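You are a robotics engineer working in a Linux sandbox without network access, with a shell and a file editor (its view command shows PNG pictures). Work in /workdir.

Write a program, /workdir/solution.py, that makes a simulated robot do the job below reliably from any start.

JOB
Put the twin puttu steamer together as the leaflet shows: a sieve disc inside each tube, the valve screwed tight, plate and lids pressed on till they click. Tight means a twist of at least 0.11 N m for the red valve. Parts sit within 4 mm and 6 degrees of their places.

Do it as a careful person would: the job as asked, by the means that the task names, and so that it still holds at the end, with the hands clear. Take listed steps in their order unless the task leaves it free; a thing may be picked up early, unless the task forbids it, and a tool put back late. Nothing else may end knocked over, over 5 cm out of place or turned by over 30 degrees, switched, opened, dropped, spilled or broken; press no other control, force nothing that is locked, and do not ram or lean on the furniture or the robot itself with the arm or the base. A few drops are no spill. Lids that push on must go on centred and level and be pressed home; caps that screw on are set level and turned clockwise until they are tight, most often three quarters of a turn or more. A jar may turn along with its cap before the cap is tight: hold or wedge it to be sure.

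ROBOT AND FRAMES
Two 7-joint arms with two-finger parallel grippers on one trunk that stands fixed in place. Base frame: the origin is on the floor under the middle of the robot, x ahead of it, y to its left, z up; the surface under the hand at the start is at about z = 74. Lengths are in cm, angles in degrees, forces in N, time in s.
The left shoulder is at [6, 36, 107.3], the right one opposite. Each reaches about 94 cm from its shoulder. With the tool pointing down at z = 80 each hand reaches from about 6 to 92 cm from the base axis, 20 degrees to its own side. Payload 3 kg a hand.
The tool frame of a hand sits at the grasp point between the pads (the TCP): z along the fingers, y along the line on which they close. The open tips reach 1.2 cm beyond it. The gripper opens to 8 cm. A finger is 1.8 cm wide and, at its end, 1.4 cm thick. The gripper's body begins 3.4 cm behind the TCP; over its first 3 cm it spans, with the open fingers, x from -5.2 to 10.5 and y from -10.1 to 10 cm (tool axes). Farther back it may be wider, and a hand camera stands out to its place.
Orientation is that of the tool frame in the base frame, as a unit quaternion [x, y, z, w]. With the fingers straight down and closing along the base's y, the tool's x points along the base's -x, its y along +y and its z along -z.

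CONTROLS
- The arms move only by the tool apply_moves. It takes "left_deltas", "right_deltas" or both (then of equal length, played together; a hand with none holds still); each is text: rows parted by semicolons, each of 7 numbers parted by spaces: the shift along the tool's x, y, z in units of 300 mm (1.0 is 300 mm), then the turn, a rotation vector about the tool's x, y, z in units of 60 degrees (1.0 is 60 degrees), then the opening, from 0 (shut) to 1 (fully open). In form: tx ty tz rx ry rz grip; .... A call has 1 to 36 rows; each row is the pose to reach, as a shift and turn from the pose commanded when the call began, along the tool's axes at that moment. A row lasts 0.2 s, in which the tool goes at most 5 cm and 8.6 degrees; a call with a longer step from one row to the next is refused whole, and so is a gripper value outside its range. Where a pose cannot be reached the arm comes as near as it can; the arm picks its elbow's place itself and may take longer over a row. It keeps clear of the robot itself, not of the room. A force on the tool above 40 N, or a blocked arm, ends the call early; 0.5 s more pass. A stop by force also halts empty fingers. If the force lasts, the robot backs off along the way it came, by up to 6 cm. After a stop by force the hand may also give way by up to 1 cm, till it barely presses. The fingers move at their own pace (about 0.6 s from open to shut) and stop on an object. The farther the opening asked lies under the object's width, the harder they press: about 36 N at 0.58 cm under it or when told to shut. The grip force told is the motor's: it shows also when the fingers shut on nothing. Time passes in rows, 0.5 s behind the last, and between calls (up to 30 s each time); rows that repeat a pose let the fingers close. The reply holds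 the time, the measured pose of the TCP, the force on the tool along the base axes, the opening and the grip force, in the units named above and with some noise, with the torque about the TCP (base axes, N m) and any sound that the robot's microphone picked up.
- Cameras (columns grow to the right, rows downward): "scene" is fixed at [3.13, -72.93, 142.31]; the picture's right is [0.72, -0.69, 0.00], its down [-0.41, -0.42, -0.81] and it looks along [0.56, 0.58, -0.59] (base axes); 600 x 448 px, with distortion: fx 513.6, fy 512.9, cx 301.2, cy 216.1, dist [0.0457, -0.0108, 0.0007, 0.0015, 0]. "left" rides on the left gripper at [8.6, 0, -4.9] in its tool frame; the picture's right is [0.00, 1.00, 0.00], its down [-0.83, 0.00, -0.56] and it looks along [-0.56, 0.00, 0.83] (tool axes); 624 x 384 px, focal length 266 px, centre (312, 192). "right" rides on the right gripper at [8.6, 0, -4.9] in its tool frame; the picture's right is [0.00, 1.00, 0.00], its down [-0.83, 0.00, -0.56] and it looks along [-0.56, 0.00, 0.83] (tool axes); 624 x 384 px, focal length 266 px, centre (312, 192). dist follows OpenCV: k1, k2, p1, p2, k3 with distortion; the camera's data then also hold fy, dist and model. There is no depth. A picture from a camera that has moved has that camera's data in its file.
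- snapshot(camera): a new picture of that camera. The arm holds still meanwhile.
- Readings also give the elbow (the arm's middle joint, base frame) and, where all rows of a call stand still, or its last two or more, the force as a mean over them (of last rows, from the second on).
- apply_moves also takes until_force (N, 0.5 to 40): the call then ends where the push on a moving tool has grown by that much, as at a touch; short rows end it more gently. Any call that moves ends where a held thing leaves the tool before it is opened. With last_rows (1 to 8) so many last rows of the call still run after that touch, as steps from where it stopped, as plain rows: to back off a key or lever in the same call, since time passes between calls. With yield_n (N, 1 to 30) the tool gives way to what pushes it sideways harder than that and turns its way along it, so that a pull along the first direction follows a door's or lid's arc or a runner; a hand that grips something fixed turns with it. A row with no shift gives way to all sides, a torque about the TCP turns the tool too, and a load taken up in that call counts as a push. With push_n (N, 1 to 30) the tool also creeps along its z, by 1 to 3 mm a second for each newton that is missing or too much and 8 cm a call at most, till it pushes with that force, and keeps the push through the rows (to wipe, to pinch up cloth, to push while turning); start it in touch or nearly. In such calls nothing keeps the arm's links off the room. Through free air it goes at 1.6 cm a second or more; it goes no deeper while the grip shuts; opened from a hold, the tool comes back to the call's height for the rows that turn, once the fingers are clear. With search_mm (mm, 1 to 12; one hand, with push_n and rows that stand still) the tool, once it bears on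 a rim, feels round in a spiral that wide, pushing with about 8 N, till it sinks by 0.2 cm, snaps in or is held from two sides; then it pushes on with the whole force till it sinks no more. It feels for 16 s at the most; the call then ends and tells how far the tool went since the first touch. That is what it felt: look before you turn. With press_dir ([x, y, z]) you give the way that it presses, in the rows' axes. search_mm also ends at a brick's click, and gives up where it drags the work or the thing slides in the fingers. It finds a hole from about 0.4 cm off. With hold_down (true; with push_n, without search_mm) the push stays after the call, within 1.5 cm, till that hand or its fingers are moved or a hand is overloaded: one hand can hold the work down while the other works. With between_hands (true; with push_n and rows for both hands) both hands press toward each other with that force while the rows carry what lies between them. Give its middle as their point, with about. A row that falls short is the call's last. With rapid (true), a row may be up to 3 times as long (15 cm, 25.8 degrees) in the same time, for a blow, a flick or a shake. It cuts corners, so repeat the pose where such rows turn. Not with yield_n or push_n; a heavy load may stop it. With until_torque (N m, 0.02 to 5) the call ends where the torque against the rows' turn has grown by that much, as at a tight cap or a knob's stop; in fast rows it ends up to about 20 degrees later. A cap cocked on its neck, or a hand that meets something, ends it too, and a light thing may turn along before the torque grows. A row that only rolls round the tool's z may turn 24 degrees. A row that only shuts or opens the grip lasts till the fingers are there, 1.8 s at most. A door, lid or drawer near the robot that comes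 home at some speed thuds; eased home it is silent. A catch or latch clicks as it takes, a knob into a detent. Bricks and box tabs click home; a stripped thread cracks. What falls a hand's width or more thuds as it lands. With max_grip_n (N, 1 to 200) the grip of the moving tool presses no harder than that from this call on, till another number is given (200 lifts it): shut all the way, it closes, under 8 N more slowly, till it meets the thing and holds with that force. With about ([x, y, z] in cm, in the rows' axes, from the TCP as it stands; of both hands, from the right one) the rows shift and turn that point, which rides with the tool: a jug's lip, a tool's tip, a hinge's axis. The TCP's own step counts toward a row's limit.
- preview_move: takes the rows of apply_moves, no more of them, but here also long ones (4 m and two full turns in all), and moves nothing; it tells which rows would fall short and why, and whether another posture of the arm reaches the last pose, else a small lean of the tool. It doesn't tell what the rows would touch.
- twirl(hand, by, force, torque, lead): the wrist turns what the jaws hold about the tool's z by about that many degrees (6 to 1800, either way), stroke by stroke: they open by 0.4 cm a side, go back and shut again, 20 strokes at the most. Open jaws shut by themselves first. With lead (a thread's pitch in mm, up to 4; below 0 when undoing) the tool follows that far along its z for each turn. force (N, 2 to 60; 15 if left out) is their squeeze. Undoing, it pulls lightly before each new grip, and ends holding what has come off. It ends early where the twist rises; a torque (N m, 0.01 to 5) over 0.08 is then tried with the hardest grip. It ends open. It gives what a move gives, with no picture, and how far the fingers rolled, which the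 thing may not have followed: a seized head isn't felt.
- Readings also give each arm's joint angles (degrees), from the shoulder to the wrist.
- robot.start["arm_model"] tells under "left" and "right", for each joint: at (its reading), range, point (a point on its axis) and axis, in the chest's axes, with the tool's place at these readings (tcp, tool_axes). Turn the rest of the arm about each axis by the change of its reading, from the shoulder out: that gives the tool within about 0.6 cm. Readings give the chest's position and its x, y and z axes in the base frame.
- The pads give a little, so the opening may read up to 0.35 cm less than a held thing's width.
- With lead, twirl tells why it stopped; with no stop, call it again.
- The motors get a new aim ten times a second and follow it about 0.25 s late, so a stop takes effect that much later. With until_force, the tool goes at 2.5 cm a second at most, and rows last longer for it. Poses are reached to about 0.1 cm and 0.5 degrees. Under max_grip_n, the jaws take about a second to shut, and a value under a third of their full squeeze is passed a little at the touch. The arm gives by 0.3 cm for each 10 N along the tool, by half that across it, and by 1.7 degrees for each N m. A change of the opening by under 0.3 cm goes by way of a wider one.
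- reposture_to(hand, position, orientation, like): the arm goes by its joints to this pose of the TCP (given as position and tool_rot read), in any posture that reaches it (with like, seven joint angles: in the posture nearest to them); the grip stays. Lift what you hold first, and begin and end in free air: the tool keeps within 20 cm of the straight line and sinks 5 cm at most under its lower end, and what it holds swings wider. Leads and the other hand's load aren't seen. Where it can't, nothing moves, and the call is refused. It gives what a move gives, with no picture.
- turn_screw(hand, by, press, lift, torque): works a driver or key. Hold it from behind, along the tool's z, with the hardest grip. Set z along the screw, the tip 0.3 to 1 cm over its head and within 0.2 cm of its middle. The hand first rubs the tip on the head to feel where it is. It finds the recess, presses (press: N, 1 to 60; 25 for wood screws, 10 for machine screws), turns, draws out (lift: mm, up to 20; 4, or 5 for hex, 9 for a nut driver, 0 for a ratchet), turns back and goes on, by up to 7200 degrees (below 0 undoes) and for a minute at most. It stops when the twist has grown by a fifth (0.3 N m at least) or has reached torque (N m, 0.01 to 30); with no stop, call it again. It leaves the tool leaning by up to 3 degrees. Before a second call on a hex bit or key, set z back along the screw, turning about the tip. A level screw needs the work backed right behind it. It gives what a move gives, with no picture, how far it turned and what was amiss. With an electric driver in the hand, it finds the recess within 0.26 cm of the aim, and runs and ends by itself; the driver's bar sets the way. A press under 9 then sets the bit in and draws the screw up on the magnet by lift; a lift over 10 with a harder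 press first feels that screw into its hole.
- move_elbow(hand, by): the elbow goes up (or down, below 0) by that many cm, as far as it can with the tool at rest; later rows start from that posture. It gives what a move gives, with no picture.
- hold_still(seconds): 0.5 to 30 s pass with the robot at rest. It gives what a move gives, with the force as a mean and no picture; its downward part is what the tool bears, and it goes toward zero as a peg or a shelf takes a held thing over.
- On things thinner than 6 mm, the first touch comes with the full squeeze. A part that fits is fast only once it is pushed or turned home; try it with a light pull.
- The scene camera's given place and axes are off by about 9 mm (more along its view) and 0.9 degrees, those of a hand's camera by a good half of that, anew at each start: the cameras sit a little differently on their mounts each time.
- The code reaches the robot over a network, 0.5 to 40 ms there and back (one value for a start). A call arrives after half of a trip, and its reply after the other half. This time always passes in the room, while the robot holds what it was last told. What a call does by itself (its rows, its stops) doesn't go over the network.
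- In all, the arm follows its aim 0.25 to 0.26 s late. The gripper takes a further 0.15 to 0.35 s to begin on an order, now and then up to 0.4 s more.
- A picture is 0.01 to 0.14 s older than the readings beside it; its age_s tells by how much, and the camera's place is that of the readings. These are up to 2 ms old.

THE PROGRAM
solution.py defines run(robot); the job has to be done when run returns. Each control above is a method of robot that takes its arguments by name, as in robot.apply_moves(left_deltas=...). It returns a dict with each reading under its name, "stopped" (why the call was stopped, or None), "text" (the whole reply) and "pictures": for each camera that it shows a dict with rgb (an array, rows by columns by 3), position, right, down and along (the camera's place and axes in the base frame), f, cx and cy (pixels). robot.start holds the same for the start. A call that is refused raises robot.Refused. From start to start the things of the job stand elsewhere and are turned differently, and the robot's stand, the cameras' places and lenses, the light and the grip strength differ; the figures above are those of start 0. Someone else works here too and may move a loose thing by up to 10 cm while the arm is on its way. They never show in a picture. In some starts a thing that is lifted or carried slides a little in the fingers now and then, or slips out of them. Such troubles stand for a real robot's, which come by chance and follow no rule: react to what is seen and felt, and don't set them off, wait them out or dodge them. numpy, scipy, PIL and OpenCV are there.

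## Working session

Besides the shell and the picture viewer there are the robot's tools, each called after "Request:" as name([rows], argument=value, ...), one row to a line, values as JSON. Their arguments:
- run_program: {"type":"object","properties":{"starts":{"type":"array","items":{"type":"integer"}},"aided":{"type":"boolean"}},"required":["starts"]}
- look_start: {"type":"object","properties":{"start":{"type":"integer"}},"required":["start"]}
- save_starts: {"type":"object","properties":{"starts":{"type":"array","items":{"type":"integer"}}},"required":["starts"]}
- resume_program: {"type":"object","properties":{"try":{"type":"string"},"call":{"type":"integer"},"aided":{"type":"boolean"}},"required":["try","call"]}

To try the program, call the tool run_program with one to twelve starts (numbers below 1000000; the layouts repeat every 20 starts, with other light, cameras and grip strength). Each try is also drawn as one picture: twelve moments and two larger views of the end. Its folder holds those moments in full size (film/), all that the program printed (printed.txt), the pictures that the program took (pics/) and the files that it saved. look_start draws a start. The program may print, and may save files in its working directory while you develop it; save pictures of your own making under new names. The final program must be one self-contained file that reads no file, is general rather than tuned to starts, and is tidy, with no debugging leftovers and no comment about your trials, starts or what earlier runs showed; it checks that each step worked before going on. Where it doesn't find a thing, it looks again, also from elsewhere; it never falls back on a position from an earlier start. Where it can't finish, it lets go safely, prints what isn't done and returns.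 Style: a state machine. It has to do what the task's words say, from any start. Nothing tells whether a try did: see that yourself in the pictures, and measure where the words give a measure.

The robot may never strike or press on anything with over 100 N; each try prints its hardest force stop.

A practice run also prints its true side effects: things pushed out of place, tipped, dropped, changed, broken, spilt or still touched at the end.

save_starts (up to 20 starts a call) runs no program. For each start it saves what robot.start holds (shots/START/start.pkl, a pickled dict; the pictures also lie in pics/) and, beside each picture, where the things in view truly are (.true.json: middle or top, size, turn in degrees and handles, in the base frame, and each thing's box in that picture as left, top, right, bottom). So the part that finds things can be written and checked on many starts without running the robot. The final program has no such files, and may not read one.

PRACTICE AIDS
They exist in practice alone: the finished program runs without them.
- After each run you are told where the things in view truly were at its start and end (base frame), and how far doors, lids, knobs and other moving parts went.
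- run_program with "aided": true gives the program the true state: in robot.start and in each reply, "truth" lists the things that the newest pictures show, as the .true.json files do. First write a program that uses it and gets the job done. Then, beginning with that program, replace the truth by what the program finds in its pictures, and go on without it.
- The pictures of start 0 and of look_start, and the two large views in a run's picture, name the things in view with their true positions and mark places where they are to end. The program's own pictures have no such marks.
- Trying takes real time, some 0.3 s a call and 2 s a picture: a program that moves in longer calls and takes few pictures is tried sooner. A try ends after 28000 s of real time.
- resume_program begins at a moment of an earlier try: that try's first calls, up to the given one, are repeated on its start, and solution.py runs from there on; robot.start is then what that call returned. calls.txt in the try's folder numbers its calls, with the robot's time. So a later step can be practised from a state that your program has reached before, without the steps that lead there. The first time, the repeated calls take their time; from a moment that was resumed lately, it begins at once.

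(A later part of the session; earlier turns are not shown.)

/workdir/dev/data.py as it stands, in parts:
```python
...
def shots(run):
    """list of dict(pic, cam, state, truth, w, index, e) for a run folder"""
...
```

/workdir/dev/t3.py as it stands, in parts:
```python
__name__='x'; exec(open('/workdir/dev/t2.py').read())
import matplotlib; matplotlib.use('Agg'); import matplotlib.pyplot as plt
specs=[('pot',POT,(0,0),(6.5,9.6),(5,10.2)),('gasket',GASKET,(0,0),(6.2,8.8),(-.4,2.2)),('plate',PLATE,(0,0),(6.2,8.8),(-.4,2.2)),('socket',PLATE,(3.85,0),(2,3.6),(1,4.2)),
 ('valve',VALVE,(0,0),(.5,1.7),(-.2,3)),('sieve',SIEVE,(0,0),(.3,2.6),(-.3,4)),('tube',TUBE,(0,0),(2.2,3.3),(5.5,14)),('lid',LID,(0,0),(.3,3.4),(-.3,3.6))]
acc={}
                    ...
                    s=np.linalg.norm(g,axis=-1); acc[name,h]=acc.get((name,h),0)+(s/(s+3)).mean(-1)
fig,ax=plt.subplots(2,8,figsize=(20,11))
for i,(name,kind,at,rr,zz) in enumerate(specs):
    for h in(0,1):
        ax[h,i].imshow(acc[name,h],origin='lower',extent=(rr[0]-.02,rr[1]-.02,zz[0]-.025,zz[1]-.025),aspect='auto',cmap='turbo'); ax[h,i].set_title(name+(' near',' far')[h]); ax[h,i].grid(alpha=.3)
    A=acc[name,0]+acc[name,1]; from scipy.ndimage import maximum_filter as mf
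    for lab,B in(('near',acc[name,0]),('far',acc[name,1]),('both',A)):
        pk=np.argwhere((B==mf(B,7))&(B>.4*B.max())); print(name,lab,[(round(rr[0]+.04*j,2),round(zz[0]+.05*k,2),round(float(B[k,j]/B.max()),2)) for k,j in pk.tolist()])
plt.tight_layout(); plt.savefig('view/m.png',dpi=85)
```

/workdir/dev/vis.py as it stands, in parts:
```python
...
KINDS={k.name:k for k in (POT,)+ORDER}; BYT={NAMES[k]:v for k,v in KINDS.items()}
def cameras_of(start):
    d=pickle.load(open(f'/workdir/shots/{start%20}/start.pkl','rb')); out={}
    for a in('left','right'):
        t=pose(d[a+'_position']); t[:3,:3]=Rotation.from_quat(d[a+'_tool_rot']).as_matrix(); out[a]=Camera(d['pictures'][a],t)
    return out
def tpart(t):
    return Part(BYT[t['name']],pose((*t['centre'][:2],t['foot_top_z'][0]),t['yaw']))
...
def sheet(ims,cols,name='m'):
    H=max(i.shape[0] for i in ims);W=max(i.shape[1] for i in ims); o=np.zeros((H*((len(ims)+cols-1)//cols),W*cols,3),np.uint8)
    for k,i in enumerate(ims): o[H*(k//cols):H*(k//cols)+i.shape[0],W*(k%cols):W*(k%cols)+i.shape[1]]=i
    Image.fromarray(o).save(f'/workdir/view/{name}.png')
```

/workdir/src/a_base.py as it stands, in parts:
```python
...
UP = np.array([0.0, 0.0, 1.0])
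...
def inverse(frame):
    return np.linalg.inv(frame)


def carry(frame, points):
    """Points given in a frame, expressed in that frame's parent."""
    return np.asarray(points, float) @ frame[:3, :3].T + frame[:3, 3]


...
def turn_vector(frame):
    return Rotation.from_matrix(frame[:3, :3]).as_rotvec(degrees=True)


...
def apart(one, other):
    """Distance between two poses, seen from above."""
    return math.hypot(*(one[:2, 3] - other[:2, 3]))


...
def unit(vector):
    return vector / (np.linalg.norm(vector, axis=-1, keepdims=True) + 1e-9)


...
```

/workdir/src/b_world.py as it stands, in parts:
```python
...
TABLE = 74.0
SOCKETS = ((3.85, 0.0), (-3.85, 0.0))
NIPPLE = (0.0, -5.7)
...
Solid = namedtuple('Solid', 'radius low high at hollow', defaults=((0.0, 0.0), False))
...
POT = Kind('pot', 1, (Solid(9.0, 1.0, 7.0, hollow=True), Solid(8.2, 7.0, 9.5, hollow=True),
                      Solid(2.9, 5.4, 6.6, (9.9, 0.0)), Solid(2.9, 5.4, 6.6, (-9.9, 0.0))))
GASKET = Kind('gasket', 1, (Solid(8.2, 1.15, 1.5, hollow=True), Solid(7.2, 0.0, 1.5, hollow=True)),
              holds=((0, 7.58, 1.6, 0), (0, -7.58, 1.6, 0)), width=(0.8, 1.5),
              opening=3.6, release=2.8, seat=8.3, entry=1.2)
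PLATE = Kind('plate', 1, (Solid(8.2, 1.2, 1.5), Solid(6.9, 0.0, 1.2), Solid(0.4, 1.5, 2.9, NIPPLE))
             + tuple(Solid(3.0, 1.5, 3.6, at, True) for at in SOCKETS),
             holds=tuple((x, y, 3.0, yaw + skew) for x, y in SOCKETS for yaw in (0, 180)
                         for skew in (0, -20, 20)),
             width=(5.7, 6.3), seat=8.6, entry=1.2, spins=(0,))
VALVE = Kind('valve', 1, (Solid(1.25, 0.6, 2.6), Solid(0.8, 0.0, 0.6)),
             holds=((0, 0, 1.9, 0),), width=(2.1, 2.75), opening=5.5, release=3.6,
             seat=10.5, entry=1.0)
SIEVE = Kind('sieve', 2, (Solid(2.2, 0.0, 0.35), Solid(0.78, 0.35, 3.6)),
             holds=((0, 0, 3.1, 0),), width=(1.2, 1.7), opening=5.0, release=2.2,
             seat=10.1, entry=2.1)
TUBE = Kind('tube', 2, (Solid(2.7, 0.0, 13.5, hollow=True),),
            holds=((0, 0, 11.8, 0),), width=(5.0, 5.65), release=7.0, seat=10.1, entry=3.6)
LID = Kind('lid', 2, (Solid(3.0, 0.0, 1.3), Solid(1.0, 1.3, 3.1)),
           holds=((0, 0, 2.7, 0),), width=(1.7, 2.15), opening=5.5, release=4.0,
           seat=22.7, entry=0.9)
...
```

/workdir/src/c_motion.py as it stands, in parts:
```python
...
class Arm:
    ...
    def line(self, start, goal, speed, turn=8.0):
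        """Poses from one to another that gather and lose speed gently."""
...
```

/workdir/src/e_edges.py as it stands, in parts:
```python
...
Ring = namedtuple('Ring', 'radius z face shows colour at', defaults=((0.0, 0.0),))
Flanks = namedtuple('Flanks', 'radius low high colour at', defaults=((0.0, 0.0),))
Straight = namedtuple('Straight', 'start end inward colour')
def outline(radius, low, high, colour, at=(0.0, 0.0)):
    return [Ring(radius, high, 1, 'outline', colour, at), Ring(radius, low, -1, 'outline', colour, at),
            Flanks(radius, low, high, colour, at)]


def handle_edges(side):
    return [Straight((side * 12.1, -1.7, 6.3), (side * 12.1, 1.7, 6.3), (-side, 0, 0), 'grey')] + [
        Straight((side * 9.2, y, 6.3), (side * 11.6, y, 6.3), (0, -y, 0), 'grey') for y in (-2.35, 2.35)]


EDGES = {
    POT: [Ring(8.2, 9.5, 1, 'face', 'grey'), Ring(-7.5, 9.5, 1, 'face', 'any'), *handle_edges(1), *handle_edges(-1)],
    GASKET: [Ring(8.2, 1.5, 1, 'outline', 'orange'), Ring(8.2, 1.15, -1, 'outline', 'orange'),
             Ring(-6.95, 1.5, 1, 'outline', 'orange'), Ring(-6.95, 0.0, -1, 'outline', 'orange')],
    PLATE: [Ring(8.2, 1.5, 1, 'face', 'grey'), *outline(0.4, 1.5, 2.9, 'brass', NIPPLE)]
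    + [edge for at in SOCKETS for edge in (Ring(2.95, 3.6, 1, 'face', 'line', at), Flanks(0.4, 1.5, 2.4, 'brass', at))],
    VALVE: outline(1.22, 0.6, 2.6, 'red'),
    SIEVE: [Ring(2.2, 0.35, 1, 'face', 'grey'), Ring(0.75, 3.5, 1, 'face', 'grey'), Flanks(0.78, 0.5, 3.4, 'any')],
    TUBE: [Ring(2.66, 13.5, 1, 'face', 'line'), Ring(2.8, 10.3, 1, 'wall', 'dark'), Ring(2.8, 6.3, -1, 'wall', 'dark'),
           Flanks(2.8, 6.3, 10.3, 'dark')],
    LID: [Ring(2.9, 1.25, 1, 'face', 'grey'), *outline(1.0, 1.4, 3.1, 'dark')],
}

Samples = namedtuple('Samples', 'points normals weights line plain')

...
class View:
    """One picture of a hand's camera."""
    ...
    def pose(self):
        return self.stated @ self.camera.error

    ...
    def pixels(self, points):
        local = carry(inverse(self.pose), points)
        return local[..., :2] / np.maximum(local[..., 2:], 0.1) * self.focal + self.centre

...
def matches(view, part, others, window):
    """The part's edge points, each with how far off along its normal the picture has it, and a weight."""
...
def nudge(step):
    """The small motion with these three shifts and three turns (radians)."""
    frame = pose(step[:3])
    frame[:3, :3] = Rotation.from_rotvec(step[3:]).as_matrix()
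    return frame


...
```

View /workdir/view/m.png

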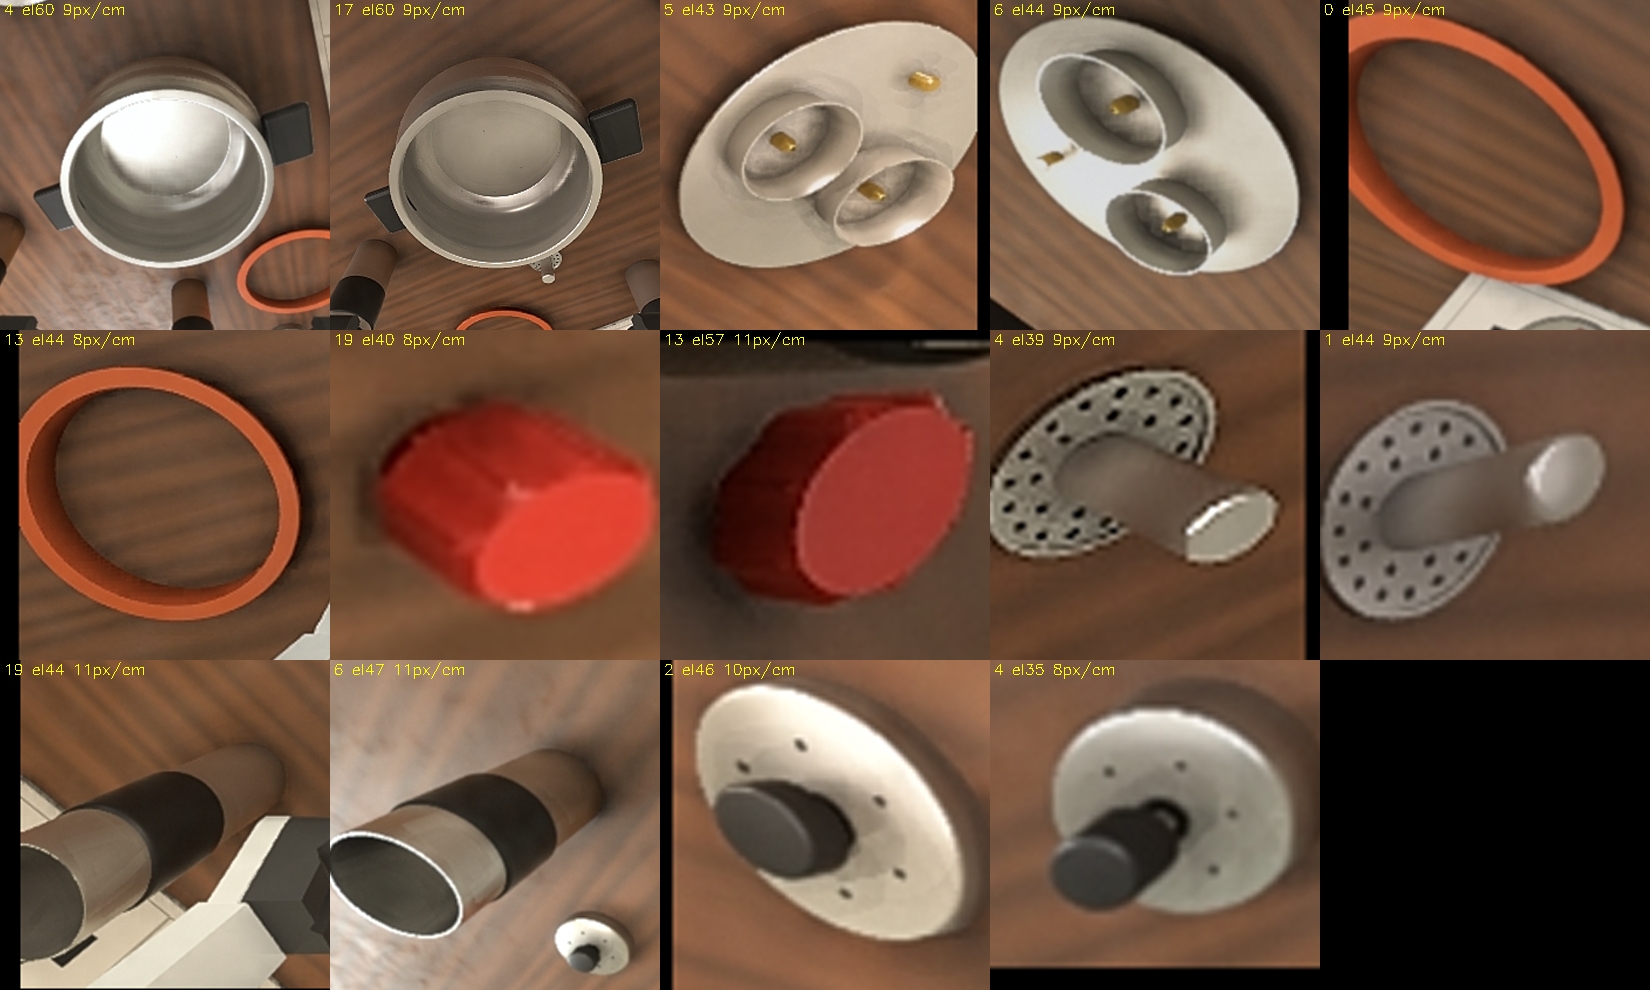

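```bash
cd /workdir && python3 - <<'E'
s=open('dev/t3.py').read()
s=s.replace("import matplotlib; matplotlib.use('Agg'); import matplotlib.pyplot as plt\n","")
s=s.replace("fig,ax=plt.subplots(2,8,figsize=(20,11))","ims={}")
a=s.index("        ax[h,i].imshow"); b=s.index("    A=acc[name,0]")
s=s[:a]+"""        B=acc[name,h]; im=cv2.applyColorMap(cv2.resize((255*(B-B.min())/(B.max()-B.min())).astype(np.uint8)[::-1],(210,400)),cv2.COLORMAP_TURBO)[...,::-1].copy()
        for r in np.arange(np.ceil(rr[0]*2)/2,rr[1],.5): x=int((r-rr[0]+.02)/(rr[1]-rr[0])*210); cv2.line(im,(x,385),(x,400),(255,255,255)); cv2.putText(im,'%g'%r,(x-8,382),0,.33,(255,255,255))
        for z in np.arange(np.ceil(zz[0]),zz[1],1): y=400-int((z-zz[0]+.025)/(zz[1]-zz[0])*400); cv2.line(im,(0,y),(12,y),(255,255,255)); cv2.putText(im,'%g'%z,(13,y+3),0,.35,(255,255,255))
        cv2.putText(im,name+(' near',' far')[h],(40,14),0,.5,(255,255,255)); ims[h,i]=im
"""+s[b:]
s=s.replace("plt.tight_layout(); plt.savefig('view/m.png',dpi=85)","sheet([ims[k] for k in sorted(ims)],8)")
open('dev/t3.py','w').write(s)
E
time python3 dev/t3.py
```

```text
pot near [(8.14, 5.55, 0.42), (7.26, 5.75, 0.46), (8.38, 6.4, 0.47), (7.66, 7.4, 0.56), (8.66, 7.75, 0.47), (7.9, 8.3, 0.61), (7.42, 8.6, 0.54), (8.22, 9.55, 1.0), (7.54, 9.65, 0.63)]
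pot far [(9.06, 7.8, 0.7), (7.58, 9.35, 0.92), (8.22, 9.55, 1.0)]
pot both [(7.7, 7.75, 0.43), (8.7, 8.1, 0.49), (7.42, 8.4, 0.42), (8.06, 8.8, 0.67), (7.58, 9.35, 0.76), (8.22, 9.55, 1.0), (7.66, 10.15, 0.54)]
gasket near [(8.16, 1.35, 1.0), (7.0, 1.45, 0.89)]
gasket far [(7.96, -0.4, 0.55), (8.8, -0.05, 0.52), (6.92, 0.05, 0.85), (6.64, 1.1, 0.5), (7.12, 1.45, 0.96), (8.12, 1.55, 1.0)]
gasket both [(7.24, -0.3, 0.66), (6.52, 0.55, 0.66), (7.88, 0.75, 0.75), (8.2, 1.45, 1.0), (7.04, 1.55, 0.91), (7.44, 2.15, 0.63)]
plate near [(8.2, 1.4, 1.0)]
plate far [(8.2, 1.5, 1.0)]
plate both [(8.2, 1.45, 1.0)]
socket near [(2.36, 1.35, 0.53), (2.8, 1.35, 0.88), (2.84, 3.3, 1.0), (3.04, 3.6, 0.99)]
socket far [(2.52, 1.0, 0.73), (3.12, 1.35, 0.77), (2.36, 1.75, 0.77), (2.84, 2.15, 0.75), (3.08, 3.65, 0.93), (2.72, 3.95, 1.0)]
socket both [(2.76, 1.25, 0.82), (2.0, 1.6, 0.61), (2.92, 1.6, 0.86), (2.08, 2.3, 0.74), (2.56, 2.9, 0.85), (3.4, 3.2, 0.68), (2.0, 3.55, 0.49), (3.08, 3.65, 1.0)]
valve near [(1.26, 0.75, 0.83), (1.18, 2.65, 1.0)]
valve far [(1.5, -0.2, 0.45), (1.54, 0.4, 0.45), (1.18, 2.65, 1.0)]
valve both [(1.38, 1.0, 0.61), (1.18, 2.65, 1.0)]
sieve near [(0.78, 0.2, 0.71), (1.26, 0.25, 0.48), (1.58, 0.3, 0.47), (1.82, 0.3, 0.53), (2.18, 0.3, 1.0), (1.82, 1.1, 0.42), (0.66, 3.3, 0.97)]
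sieve far [(1.94, -0.3, 0.41), (1.62, 0.15, 0.45), (1.78, 0.3, 0.45), (2.22, 0.35, 0.82), (1.22, 0.45, 0.45), (1.46, 0.6, 0.42), (1.5, 0.8, 0.42), (1.14, 1.15, 0.46), (0.9, 1.3, 0.47), (0.3, 2.4, 0.56), (0.78, 3.45, 1.0)]
sieve both [(1.42, -0.05, 0.42), (1.26, 0.25, 0.48), (1.58, 0.25, 0.47), (1.82, 0.25, 0.5), (0.86, 0.35, 0.52), (2.22, 0.35, 0.94), (1.62, 1.5, 0.5), (0.3, 2.8, 0.57), (0.78, 3.5, 1.0)]
tube near [(2.72, 6.1, 0.96), (2.6, 10.5, 1.0), (2.44, 13.5, 1.0)]
tube far [(3.16, 5.5, 0.41), (3.12, 6.45, 0.46), (3.2, 7.85, 0.43), (3.16, 8.35, 0.42), (3.12, 9.2, 0.41), (3.12, 9.5, 0.42), (3.08, 10.85, 0.48), (3.04, 11.05, 0.48), (2.44, 13.45, 1.0)]
tube both [(2.72, 6.1, 0.68), (2.68, 10.6, 0.72), (2.4, 13.45, 1.0)]
lid near [(2.74, -0.3, 0.42), (0.7, 0.25, 0.48), (2.82, 1.15, 1.0), (0.94, 1.85, 0.98), (0.74, 2.65, 0.68), (1.06, 3.1, 0.74)]
lid far [(0.3, -0.25, 0.5), (0.3, 0.4, 0.71), (1.1, 1.0, 0.59), (2.78, 1.25, 0.95), (0.3, 1.65, 0.51), (0.98, 3.0, 1.0)]
lid both [(0.3, 0.5, 0.61), (3.18, 0.5, 0.52), (2.82, 1.15, 1.0), (0.66, 1.4, 0.72), (1.06, 2.05, 0.74), (0.3, 2.1, 0.45), (1.22, 2.5, 0.79), (0.98, 3.0, 0.85)]
real	0m26.154s
user	0m25.764s
sys	0m1.078s
```

View /workdir/view/m.png

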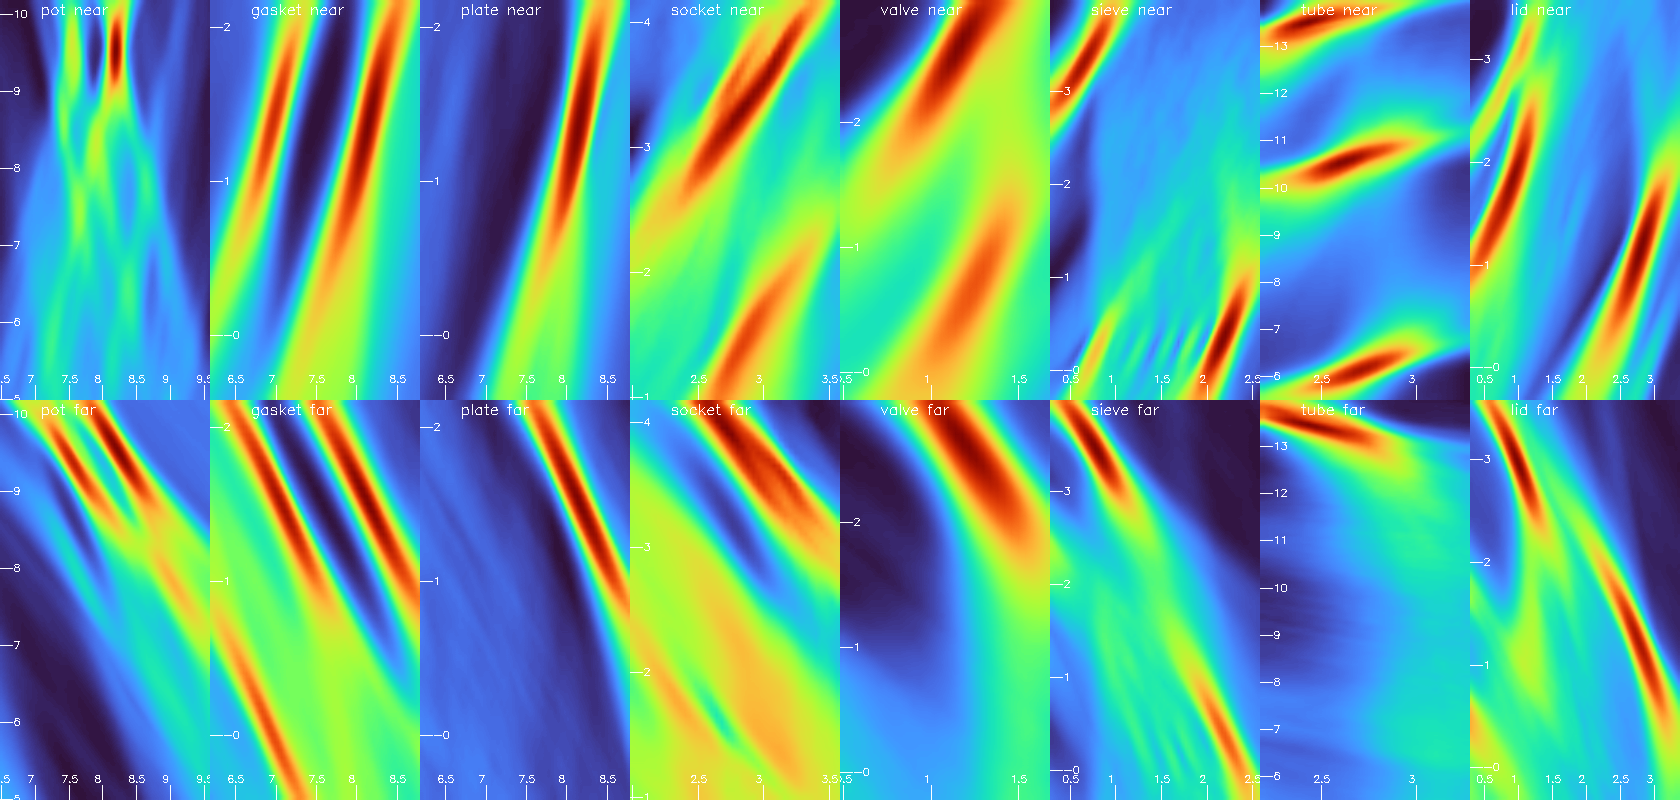

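```bash
cd /workdir && python3 - <<'E'
s=open('src/e_edges.py').read()
a=s.index("def handle_edges"); b=s.index("Samples = ")
s=s[:a]+'''def handle_edges(side):
    return [Straight((side * 12.1, -1.7, 6.4), (side * 12.1, 1.7, 6.4), (-side, 0, 0), 'grey')] + [
        Straight((side * 9.4, y, 6.4), (side * 11.6, y, 6.4), (0, -y, 0), 'grey') for y in (-2.35, 2.35)]


EDGES = {
    POT: [Ring(8.22, 9.53, 1, 'face', 'grey'), Ring(-7.52, 9.5, 1, 'wall', 'any'), *handle_edges(1), *handle_edges(-1)],
    GASKET: [Ring(8.2, 1.47, 1, 'face', 'orange'), Ring(-7.03, 1.5, 1, 'outline', 'orange'),
             Ring(-6.95, 0.03, -1, 'outline', 'orange')],
    PLATE: [Ring(8.2, 1.46, 1, 'face', 'grey'), *outline(0.35, 1.5, 2.6, 'brass', NIPPLE)]
    + [edge for at in SOCKETS for edge in (Ring(3.0, 3.6, 1, 'face', 'line', at), Flanks(0.4, 1.5, 2.4, 'brass', at))],
    VALVE: [Ring(1.19, 2.62, 1, 'outline', 'red'), Ring(1.19, 2.62, 1, 'wall', 'any'), Ring(1.23, 0.65, -1, 'outline', 'red'), Flanks(1.23, 0.7, 2.5, 'red')],
    SIEVE: [Ring(2.2, 0.33, 1, 'face', 'grey'), Ring(0.78, 3.5, 1, 'face', 'grey'), Flanks(0.78, 0.5, 3.4, 'any')],
    TUBE: [Ring(2.45, 13.47, 1, 'face', 'line'), Ring(2.65, 10.55, 1, 'wall', 'dark'), Ring(2.7, 6.1, -1, 'wall', 'dark'),
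           Flanks(2.7, 6.2, 10.4, 'dark')],
    LID: [Ring(2.82, 1.17, 1, 'face', 'grey'), *outline(0.97, 1.85, 3.0, 'dark')],
}

'''+s[b:]
open('src/e_edges.py','w').write(s)
s=open('src/b_world.py').read()
s=s.replace("Solid(2.9, 5.4, 6.6, (9.9, 0.0)), Solid(2.9, 5.4, 6.6, (-9.9, 0.0))","Solid(2.9, 5.4, 6.4, (9.9, 0.0)), Solid(2.9, 5.4, 6.4, (-9.9, 0.0))")
s=s.replace("Solid(8.2, 1.15, 1.5, hollow=True), Solid(7.2, 0.0, 1.5, hollow=True)","Solid(8.2, 1.2, 1.5, hollow=True), Solid(7.2, 0.0, 1.5, hollow=True)")
s=s.replace("Solid(0.4, 1.5, 2.9, NIPPLE)","Solid(0.35, 1.5, 2.6, NIPPLE)")
s=s.replace("(Solid(2.7, 0.0, 13.5, hollow=True),)","(Solid(2.5, 0.0, 13.5, hollow=True), Solid(2.7, 6.1, 10.55, hollow=True))")
s=s.replace("(Solid(3.0, 0.0, 1.3), Solid(1.0, 1.3, 3.1))","(Solid(2.85, 0.0, 1.2), Solid(0.97, 1.85, 3.05))")
s=s.replace("(Solid(2.2, 0.0, 0.35), Solid(0.78, 0.35, 3.6))","(Solid(2.2, 0.0, 0.35), Solid(0.78, 0.35, 3.55))")
open('src/b_world.py','w').write(s)
E
cat > dev/t4.py <<'E'
# cameras from true part poses; cached scenes
exec(open('/workdir/dev/vis.py').read())
def scenes(run,st,n=None):
    S=shots(run)[:n]; C=cameras_of(st); out=[]
    for s in S:
        v=View(s['pic'],C[s['cam']],s['w']); v.s=s; v.parts=[tpart(t) for t in s['truth'] if t['name'] in BYT]; v.ok=[t['tilt']<.6 for t in s['truth'] if t['name'] in BYT]; out.append(v)
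    return out,C
def camfit(V,C,windows,kinds,far=0):
    for w in windows:
        for c in C.values():
            R=[];O=[];W=[]
            for v in V:
                if v.camera is not c: continue
                for p,ok in zip(v.parts,v.ok):
                    if p.kind not in kinds or not ok or np.linalg.norm(p.pose[:3,3]-v.pose[:3,3])<far: continue
                    P,N,o,wt=matches(v,p,[q for q in v.parts if q is not p and apart(p.pose,q.pose)<22],w)
                    l=carry(inverse(v.pose),P); pull=np.column_stack([N,-(N*l[:,:2]).sum(1)/l[:,2]])*v.focal/l[:,2:]
                    R.append(-np.hstack([pull,np.cross(l,pull)])); O.append(o); W.append(wt*np.minimum(1,l[:,2]/25)**2)
            R=np.vstack(R);O=np.hstack(O);W=np.hstack(W); x=np.zeros(6)
            for tol in(w,.6*w,.4*w,.35*w):
                t=W/(1+((O-R@x)/tol)**2); x=np.linalg.solve(R.T@(R*t[:,None]),R.T@(t*O))
            c.error=c.error@nudge(x)
RUNS=[(f'014_start{s}',s,14) for s in (0,1,2,3,4,5,6,7,9,13,17,19)]+[(f'016_start{s}',s,None) for s in (20,21,22,29,33,39)]
def loadall(runs=RUNS):
    cal=pickle.load(open('/workdir/dev/caltrue.pkl','rb'))
    for run,st,n in runs:
        V,C=scenes(run,st,n)
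        for k in C: C[k].error=cal[st][k]
        yield st,V,C
if __name__=='__main__':
    old=pickle.load(open('dev/caltrue.pkl','rb')) if os.path.exists('dev/caltrue.pkl') else {}; res={}
    for run,st,n in RUNS:
        V,C=scenes(run,st,n)
        if st in old:
            for k in C: C[k].error=old[st][k]
        else: camfit(V,C,(10,8,6,4,3),(POT,GASKET,PLATE),28)
        camfit(V,C,(2.5,2,1.5),list(KINDS.values()))
        res[st]={k:c.error for k,c in C.items()}; print(st,len(V),*[np.round(np.r_[c.error[:3,3],turn_vector(c.error)],2) for c in C.values()],flush=True)
    pickle.dump(res,open('dev/caltrue.pkl','wb'))
E
cat > dev/t5.py <<'E'
__name__='x'; exec(open('/workdir/dev/t4.py').read())
acc={}; E0=dict(EDGES)
for st,V,C in loadall():
    for v in V:
        for p,ok in zip(v.parts,v.ok):
            if not ok: continue
            D=np.linalg.norm(carry(p.pose,(0,0,p.kind.height))-v.pose[:3,3])
            if D>40: continue
            oth=[q for q in v.parts if q is not p and apart(p.pose,q.pose)<22]
            for i,e in enumerate(E0[p.kind]):
                EDGES[p.kind]=[e]
                P,N,o,w=matches(v,p,oth,max(1.5,.2*266/D))
                if not len(P): continue
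                l=carry(inverse(p.pose),P)
                if isinstance(e,Straight): out=-unit(np.array(e.inward,float))+0*l
                else: out=unit(np.c_[l[:,:2]-e.at,0*l[:,0]])
                J=np.column_stack([((v.pixels(carry(p.pose,l+.01*d))-v.pixels(P))*N).sum(1)/.01 for d in(out,UP)]); sc=v.focal/carry(inverse(v.pose),P)[:,2]
                acc.setdefault((p.kind.name,i,D<20),[]).append(np.c_[J/sc[:,None],o/sc,w])
            EDGES[p.kind]=E0[p.kind]
for k in sorted(acc):
    A=np.vstack(acc[k]); J,o,w=A[:,:2],A[:,2],A[:,3]; x=np.zeros(2)
    for tol in(.15,.1,.07,.05,.05):
        t=w/(1+((o-J@x)/tol)**2); x=np.linalg.solve(J.T@(J*t[:,None])+.01*t.sum()*np.eye(2)*.3,J.T@(t*o))
    r=np.abs(o-J@x); print(k[0],k[1],'near' if k[2] else 'far ','n',len(A),'dr %.3f dz %.3f'%tuple(x),'w %.2f in %.2f mad %.3f'%(w.mean(),(w*(r<.08)).sum()/w.sum(),np.median(r[w>.3]) if (w>.3).any() else 9),str(tuple(E0[KINDS[k[0]]][k[1]]))[:60])
E
time python3 dev/t4.py && time python3 dev/t5.py
```

```text
0 14 [ 0.25 -0.02 -0.3   0.03  0.38  0.18] [-0.11  0.37 -0.59 -0.17 -0.19 -0.39]
1 14 [ 0.6   0.3  -0.35  0.02 -0.16 -0.18] [-0.02  0.2   0.51 -0.16  0.2   0.02]
2 14 [ 0.44 -0.11 -0.49 -0.08 -0.    0.05] [ 0.47  0.08  0.23 -0.21  0.03  0.  ]
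3 14 [ 0.25  0.19  0.09  0.02 -0.51  0.2 ] [-0.36 -0.13  0.29 -0.38 -0.28  1.05]
4 14 [-0.32 -0.36  0.63 -0.51 -0.38  0.08] [-0.69  0.18  0.42 -0.27 -0.19  0.37]
5 14 [ 0.28  0.27  0.01 -0.54 -0.41 -0.59] [ 0.86 -0.05  0.43  0.41  0.5  -0.43]
6 14 [-0.12 -0.06 -0.32 -0.1  -0.39 -0.04] [-0.06  0.3   0.39  0.28 -0.22  0.14]
7 14 [ 0.18 -0.43 -0.45  0.39 -0.07 -0.16] [ 0.23  0.31 -0.77 -0.33 -0.05 -0.22]
9 14 [-0.3   0.17  0.19  0.22  0.14 -0.16] [-0.3   0.47 -0.87  0.13  0.31  0.93]
13 14 [-0.73 -0.02  0.06  0.53 -0.25  0.06] [ 0.01  0.42 -0.3  -0.18 -0.05  0.06]
17 14 [ 0.11 -0.16 -0.27  0.05 -0.05  0.41] [ 0.13 -0.31  0.53  0.48 -0.28  0.43]
19 14 [ 0.27 -0.27 -0.14 -0.07 -1.    0.02] [-0.04  0.16  0.97 -0.09 -0.18 -0.08]
20 75 [-0.31  0.05  0.35 -0.23 -0.06  0.1 ] [-0.12 -0.24  0.51  0.03  0.09  0.02]
21 39 [ 0.6   0.11 -0.46  0.34  0.7  -0.36] [-0.13 -0.13 -0.41  0.06  0.52  0.21]
22 75 [-0.   -0.19 -0.23  0.24 -0.61  0.03] [ 0.38 -0.07 -1.92  0.35  0.05 -0.36]
29 112 [-0.04  0.01  0.38  0.46  0.02  0.11] [-0.01  0.21 -1.45 -0.14  0.06  0.19]
33 79 [-0.1  -0.09 -0.01  0.14 -0.09  0.22] [-0.    0.02  0.    0.35 -0.18 -0.06]
39 75 [-0.69 -0.62  0.49 -0.16  0.47  0.03] [-0.13  0.13 -0.85 -0.11 -0.29  0.04]
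gasket 0 far  n 5719 dr 0.033 dz -0.025 w 0.36 in 0.71 mad 0.037 (8.2, 1.47, 1, 'face', 'orange', (0.0, 0.0))
gasket 0 near n 4032 dr 0.021 dz -0.030 w 0.65 in 0.89 mad 0.031 (8.2, 1.47, 1, 'face', 'orange', (0.0, 0.0))
gasket 1 far  n 280 dr -0.004 dz -0.055 w 0.88 in 0.94 mad 0.017 (-7.03, 1.5, 1, 'outline', 'orange', (0.0, 0.0))
gasket 1 near n 1236 dr -0.013 dz -0.105 w 0.86 in 0.88 mad 0.032 (-7.03, 1.5, 1, 'outline', 'orange', (0.0, 0.0))
gasket 2 far  n 403 dr 0.013 dz -0.017 w 0.71 in 0.95 mad 0.021 (-6.95, 0.03, -1, 'outline', 'orange', (0.0, 0.0))
gasket 2 near n 1621 dr 0.005 dz -0.015 w 0.75 in 0.95 mad 0.026 (-6.95, 0.03, -1, 'outline', 'orange', (0.0, 0.0))
lid 0 far  n 3143 dr 0.015 dz -0.093 w 0.81 in 0.82 mad 0.041 (2.82, 1.17, 1, 'face', 'grey', (0.0, 0.0))
lid 0 near n 5490 dr 0.014 dz -0.095 w 0.74 in 0.89 mad 0.031 (2.82, 1.17, 1, 'face', 'grey', (0.0, 0.0))
lid 1 far  n 556 dr 0.014 dz -0.069 w 0.78 in 0.82 mad 0.038 (0.97, 3.0, 1, 'outline', 'dark', (0.0, 0.0))
lid 1 near n 1273 dr 0.019 dz -0.054 w 0.85 in 0.91 mad 0.029 (0.97, 3.0, 1, 'outline', 'dark', (0.0, 0.0))
lid 2 far  n 568 dr -0.035 dz -0.044 w 0.84 in 0.63 mad 0.064 (0.97, 1.85, -1, 'outline', 'dark', (0.0, 0.0))
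lid 2 near n 1108 dr 0.022 dz 0.025 w 0.78 in 0.70 mad 0.051 (0.97, 1.85, -1, 'outline', 'dark', (0.0, 0.0))
lid 3 far  n 491 dr 0.034 dz -0.000 w 0.93 in 0.84 mad 0.036 (0.97, 1.85, 3.0, 'dark', (0.0, 0.0))
lid 3 near n 508 dr 0.048 dz 0.000 w 0.96 in 0.95 mad 0.034 (0.97, 1.85, 3.0, 'dark', (0.0, 0.0))
plate 0 far  n 10839 dr 0.014 dz 0.010 w 0.85 in 0.91 mad 0.032 (8.2, 1.46, 1, 'face', 'grey', (0.0, 0.0))
plate 0 near n 7831 dr 0.009 dz 0.012 w 0.87 in 0.88 mad 0.032 (8.2, 1.46, 1, 'face', 'grey', (0.0, 0.0))
plate 1 far  n 159 dr -0.022 dz 0.034 w 0.77 in 0.66 mad 0.063 (0.35, 2.6, 1, 'outline', 'brass', (0.0, -5.7))
plate 1 near n 254 dr 0.009 dz 0.070 w 0.85 in 0.70 mad 0.054 (0.35, 2.6, 1, 'outline', 'brass', (0.0, -5.7))
plate 2 far  n 196 dr -0.014 dz 0.057 w 0.78 in 0.74 mad 0.051 (0.35, 1.5, -1, 'outline', 'brass', (0.0, -5.7))
plate 2 near n 256 dr -0.049 dz 0.040 w 0.79 in 0.73 mad 0.048 (0.35, 1.5, -1, 'outline', 'brass', (0.0, -5.7))
plate 3 far  n 175 dr -0.013 dz 0.000 w 0.77 in 0.65 mad 0.055 (0.35, 1.5, 2.6, 'brass', (0.0, -5.7))
plate 3 near n 478 dr -0.014 dz 0.000 w 0.91 in 0.63 mad 0.061 (0.35, 1.5, 2.6, 'brass', (0.0, -5.7))
plate 4 far  n 3635 dr -0.001 dz 0.016 w 0.60 in 0.73 mad 0.048 (3.0, 3.6, 1, 'face', 'line', (3.85, 0.0))
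plate 4 near n 7111 dr -0.002 dz -0.009 w 0.67 in 0.87 mad 0.037 (3.0, 3.6, 1, 'face', 'line', (3.85, 0.0))
plate 5 far  n 151 dr 0.032 dz 0.000 w 0.85 in 0.72 mad 0.047 (0.4, 1.5, 2.4, 'brass', (3.85, 0.0))
plate 5 near n 718 dr 0.025 dz -0.000 w 0.87 in 0.85 mad 0.043 (0.4, 1.5, 2.4, 'brass', (3.85, 0.0))
plate 6 far  n 3967 dr -0.009 dz 0.024 w 0.60 in 0.82 mad 0.039 (3.0, 3.6, 1, 'face', 'line', (-3.85, 0.0))
plate 6 near n 7947 dr -0.007 dz 0.035 w 0.61 in 0.88 mad 0.035 (3.0, 3.6, 1, 'face', 'line', (-3.85, 0.0))
plate 7 far  n 179 dr 0.024 dz -0.000 w 0.89 in 0.85 mad 0.027 (0.4, 1.5, 2.4, 'brass', (-3.85, 0.0))
plate 7 near n 647 dr 0.025 dz 0.000 w 0.81 in 0.91 mad 0.033 (0.4, 1.5, 2.4, 'brass', (-3.85, 0.0))
pot 0 far  n 16288 dr -0.008 dz 0.030 w 0.75 in 0.86 mad 0.032 (8.22, 9.53, 1, 'face', 'grey', (0.0, 0.0))
pot 0 near n 2849 dr 0.001 dz -0.010 w 0.48 in 0.78 mad 0.034 (8.22, 9.53, 1, 'face', 'grey', (0.0, 0.0))
pot 1 far  n 8740 dr 0.057 dz -0.135 w 0.76 in 0.74 mad 0.048 (-7.52, 9.5, 1, 'wall', 'any', (0.0, 0.0))
pot 1 near n 1133 dr -0.016 dz -0.072 w 0.45 in 0.75 mad 0.039 (-7.52, 9.5, 1, 'wall', 'any', (0.0, 0.0))
pot 2 far  n 1762 dr 0.045 dz 0.045 w 0.81 in 0.88 mad 0.034 ((12.1, -1.7, 6.4), (12.1, 1.7, 6.4), (-1, 0, 0), 'grey')
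pot 2 near n 496 dr 0.064 dz 0.060 w 0.82 in 0.92 mad 0.035 ((12.1, -1.7, 6.4), (12.1, 1.7, 6.4), (-1, 0, 0), 'grey')
pot 3 far  n 1123 dr 0.047 dz -0.032 w 0.76 in 0.73 mad 0.048 ((9.4, -2.35, 6.4), (11.6, -2.35, 6.4), (0, 2.35, 0), 'grey'
pot 3 near n 311 dr 0.026 dz -0.110 w 0.78 in 0.67 mad 0.044 ((9.4, -2.35, 6.4), (11.6, -2.35, 6.4), (0, 2.35, 0), 'grey'
pot 4 far  n 1103 dr -0.008 dz 0.019 w 0.80 in 0.65 mad 0.057 ((9.4, 2.35, 6.4), (11.6, 2.35, 6.4), (0, -2.35, 0), 'grey')
pot 4 near n 348 dr 0.002 dz 0.026 w 0.81 in 0.84 mad 0.046 ((9.4, 2.35, 6.4), (11.6, 2.35, 6.4), (0, -2.35, 0), 'grey')
pot 5 far  n 1494 dr 0.034 dz 0.032 w 0.66 in 0.82 mad 0.040 ((-12.1, -1.7, 6.4), (-12.1, 1.7, 6.4), (1, 0, 0), 'grey')
pot 5 near n 377 dr 0.055 dz 0.031 w 0.70 in 0.82 mad 0.046 ((-12.1, -1.7, 6.4), (-12.1, 1.7, 6.4), (1, 0, 0), 'grey')
pot 6 far  n 880 dr 0.006 dz 0.027 w 0.75 in 0.69 mad 0.056 ((-9.4, -2.35, 6.4), (-11.6, -2.35, 6.4), (0, 2.35, 0), 'gre
pot 6 near n 234 dr 0.007 dz 0.032 w 0.78 in 0.64 mad 0.067 ((-9.4, -2.35, 6.4), (-11.6, -2.35, 6.4), (0, 2.35, 0), 'gre
pot 7 far  n 965 dr 0.025 dz -0.061 w 0.72 in 0.65 mad 0.055 ((-9.4, 2.35, 6.4), (-11.6, 2.35, 6.4), (0, -2.35, 0), 'grey
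pot 7 near n 156 dr 0.059 dz -0.018 w 0.56 in 0.59 mad 0.071 ((-9.4, 2.35, 6.4), (-11.6, 2.35, 6.4), (0, -2.35, 0), 'grey
sieve 0 far  n 2921 dr 0.012 dz -0.012 w 0.73 in 0.83 mad 0.036 (2.2, 0.33, 1, 'face', 'grey', (0.0, 0.0))
sieve 0 near n 4440 dr 0.001 dz -0.026 w 0.63 in 0.89 mad 0.029 (2.2, 0.33, 1, 'face', 'grey', (0.0, 0.0))
sieve 1 far  n 1029 dr -0.007 dz -0.038 w 0.64 in 0.78 mad 0.046 (0.78, 3.5, 1, 'face', 'grey', (0.0, 0.0))
sieve 1 near n 1556 dr 0.013 dz -0.041 w 0.53 in 0.88 mad 0.036 (0.78, 3.5, 1, 'face', 'grey', (0.0, 0.0))
sieve 2 far  n 1274 dr 0.007 dz 0.000 w 0.53 in 0.68 mad 0.051 (0.78, 0.5, 3.4, 'any', (0.0, 0.0))
sieve 2 near n 1297 dr 0.037 dz 0.000 w 0.60 in 0.80 mad 0.042 (0.78, 0.5, 3.4, 'any', (0.0, 0.0))
tube 0 far  n 4200 dr 0.068 dz 0.042 w 0.67 in 0.88 mad 0.033 (2.45, 13.47, 1, 'face', 'line', (0.0, 0.0))
tube 0 near n 3638 dr 0.067 dz 0.047 w 0.68 in 0.95 mad 0.029 (2.45, 13.47, 1, 'face', 'line', (0.0, 0.0))
tube 1 far  n 2823 dr -0.067 dz -0.034 w 0.86 in 0.84 mad 0.039 (2.65, 10.55, 1, 'wall', 'dark', (0.0, 0.0))
tube 1 near n 2626 dr -0.031 dz 0.043 w 0.92 in 0.91 mad 0.029 (2.65, 10.55, 1, 'wall', 'dark', (0.0, 0.0))
tube 2 far  n 3327 dr -0.020 dz 0.013 w 0.90 in 0.88 mad 0.036 (2.7, 6.1, -1, 'wall', 'dark', (0.0, 0.0))
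tube 2 near n 2666 dr 0.030 dz 0.061 w 0.89 in 0.93 mad 0.029 (2.7, 6.1, -1, 'wall', 'dark', (0.0, 0.0))
tube 3 far  n 3133 dr 0.008 dz 0.000 w 0.86 in 0.76 mad 0.042 (2.7, 6.2, 10.4, 'dark', (0.0, 0.0))
tube 3 near n 3287 dr 0.036 dz 0.000 w 0.83 in 0.85 mad 0.037 (2.7, 6.2, 10.4, 'dark', (0.0, 0.0))
valve 0 far  n 981 dr 0.020 dz -0.090 w 0.87 in 0.70 mad 0.056 (1.19, 2.62, 1, 'outline', 'red', (0.0, 0.0))
valve 0 near n 1482 dr 0.004 dz -0.049 w 0.74 in 0.84 mad 0.038 (1.19, 2.62, 1, 'outline', 'red', (0.0, 0.0))
valve 1 far  n 819 dr 0.008 dz -0.012 w 0.65 in 0.77 mad 0.042 (1.19, 2.62, 1, 'wall', 'any', (0.0, 0.0))
valve 1 near n 1460 dr 0.022 dz 0.017 w 0.59 in 0.86 mad 0.030 (1.19, 2.62, 1, 'wall', 'any', (0.0, 0.0))
valve 2 far  n 858 dr 0.025 dz 0.002 w 0.87 in 0.78 mad 0.045 (1.23, 0.65, -1, 'outline', 'red', (0.0, 0.0))
valve 2 near n 1525 dr 0.046 dz 0.031 w 0.77 in 0.74 mad 0.049 (1.23, 0.65, -1, 'outline', 'red', (0.0, 0.0))
valve 3 far  n 796 dr 0.054 dz -0.000 w 0.89 in 0.80 mad 0.040 (1.23, 0.7, 2.5, 'red', (0.0, 0.0))
valve 3 near n 1057 dr 0.072 dz 0.000 w 0.89 in 0.85 mad 0.039 (1.23, 0.7, 2.5, 'red', (0.0, 0.0))
real	1m53.749s
user	1m40.583s
sys	0m13.052s

real	1m21.307s
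user	1m1.112s
sys	0m19.940s
```

```bash
cd /workdir && python3 - <<'E'
s=open('src/e_edges.py').read()
a=s.index("def handle_edges"); b=s.index("Samples = ")
s=s[:a]+'''def handle_edges(side):
    return [Straight((side * 12.15, -1.7, 6.44), (side * 12.15, 1.7, 6.44), (-side, 0, 0), 'grey')] + [
        Straight((side * 9.4, y, 6.4), (side * 11.6, y, 6.4), (0, -y, 0), 'grey') for y in (-2.37, 2.37)]


EDGES = {
    POT: [Ring(8.21, 9.55, 1, 'face', 'grey'), Ring(-7.56, 9.39, 1, 'wall', 'any'),
          *handle_edges(1), *handle_edges(-1)],
    GASKET: [Ring(8.22, 1.44, 1, 'face', 'orange'), Ring(-7.02, 1.43, 1, 'outline', 'orange'),
             Ring(-6.96, 0.02, -1, 'outline', 'orange')],
    PLATE: [Ring(8.21, 1.47, 1, 'face', 'grey'), *outline(0.34, 1.55, 2.65, 'brass', NIPPLE),
            *(Ring(3.0, 3.61, 1, 'face', 'line', at) for at in SOCKETS),
            *(Flanks(0.42, 1.5, 2.4, 'brass', at) for at in SOCKETS)],
    VALVE: [Ring(1.2, 2.56, 1, 'outline', 'red'), Ring(1.2, 2.62, 1, 'wall', 'any'),
            Ring(1.27, 0.67, -1, 'outline', 'red'), Flanks(1.29, 0.7, 2.5, 'red')],
    SIEVE: [Ring(2.2, 0.31, 1, 'face', 'grey'), Ring(0.79, 3.46, 1, 'face', 'grey'), Flanks(0.8, 0.5, 3.4, 'any')],
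    TUBE: [Ring(2.52, 13.51, 1, 'face', 'line'), Ring(2.61, 10.56, 1, 'wall', 'dark'),
           Ring(2.7, 6.13, -1, 'wall', 'dark'), Flanks(2.72, 6.2, 10.4, 'dark')],
    LID: [Ring(2.83, 1.08, 1, 'face', 'grey'), *outline(1.0, 1.86, 2.93, 'dark')],
}

'''+s[b:]
open('src/e_edges.py','w').write(s)
s=open('src/b_world.py').read()
s=s.replace("Solid(7.2, 0.0, 1.5, hollow=True)","Solid(7.12, 0.0, 1.5, hollow=True)")
s=s.replace("(Solid(2.85, 0.0, 1.2), Solid(0.97, 1.85, 3.05))","(Solid(2.85, 0.0, 1.15), Solid(1.0, 1.85, 3.0))")
s=s.replace("Solid(0.35, 1.5, 2.6, NIPPLE)","Solid(0.35, 1.5, 2.7, NIPPLE)")
s=s.replace("Solid(0.78, 0.35, 3.55)","Solid(0.8, 0.35, 3.5)")
open('src/b_world.py','w').write(s)
E
cat > dev/t6.py <<'E'
__name__='x'; exec(open('/workdir/dev/t4.py').read())
import json
pos={}
for st in range(20):
    for f in glob.glob(f'shots/{st}/pics/*.true.json')+glob.glob(f'shots/{st}/*.true.json'):
        d=json.load(open(f)); d=d if isinstance(d,list) else d.get('things',d)
        for t in d: pos.setdefault(t['name'],[]).append(t['centre'][:2])
for k,v in pos.items(): print(k,np.min(v,0),np.max(v,0))
ims=[]
for st,V,C in loadall([RUNS[0],RUNS[6]]):
    lf=[t for v in V for t in v.s['truth'] if t['name']=='leaflet'][0]; print(lf)
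    F=pose((*lf['centre'][:2],TABLE),lf['yaw']+90)@pose((-9.65,0,0))
    for v in (V[0],V[2],V[3],V[4])[:3+0]:
        im=v.rgb.astype(np.uint8).copy()
        q=v.pixels(carry(F,[(0,-21,0),(0,21,0),(15.3,21,26.5),(15.3,-21,26.5)]))
        cv2.polylines(im,[np.round(q*16).astype(np.int32)],True,(0,255,0),1,cv2.LINE_AA,4); ims.append(im)
sheet(ims,3)
E
python3 dev/t6.py
```

```text
puttu pot [ 43.1 -13.2] [69.6 12.5]
orange gasket [ 58.3 -35.5] [ 86.8 -14.1]
sieve disc [ 30.  -11.3] [84.2 55.6]
puttu tube [ 34.7 -57.4] [86.1  4.5]
socket plate [38.6 -4.6] [85.8 45.2]
red valve [35.3  4.6] [82.2 38.7]
tube lid [ 34.3 -59.8] [ 77.6 -16.6]
leaflet [ 87.  -12.2] [94.   0.1]
{'name': 'leaflet', 'centre': [87.0, -6.3, 87.3], 'size': [42.0, 19.3, 26.5], 'yaw': -90.0, 'tilt': 0, 'foot_top_z': [74.0, 100.5]}
{'name': 'leaflet', 'centre': [93.9, -11.2, 87.3], 'size': [42.0, 19.3, 26.5], 'yaw': -88.0, 'tilt': 0, 'foot_top_z': [74.0, 100.5]}
```

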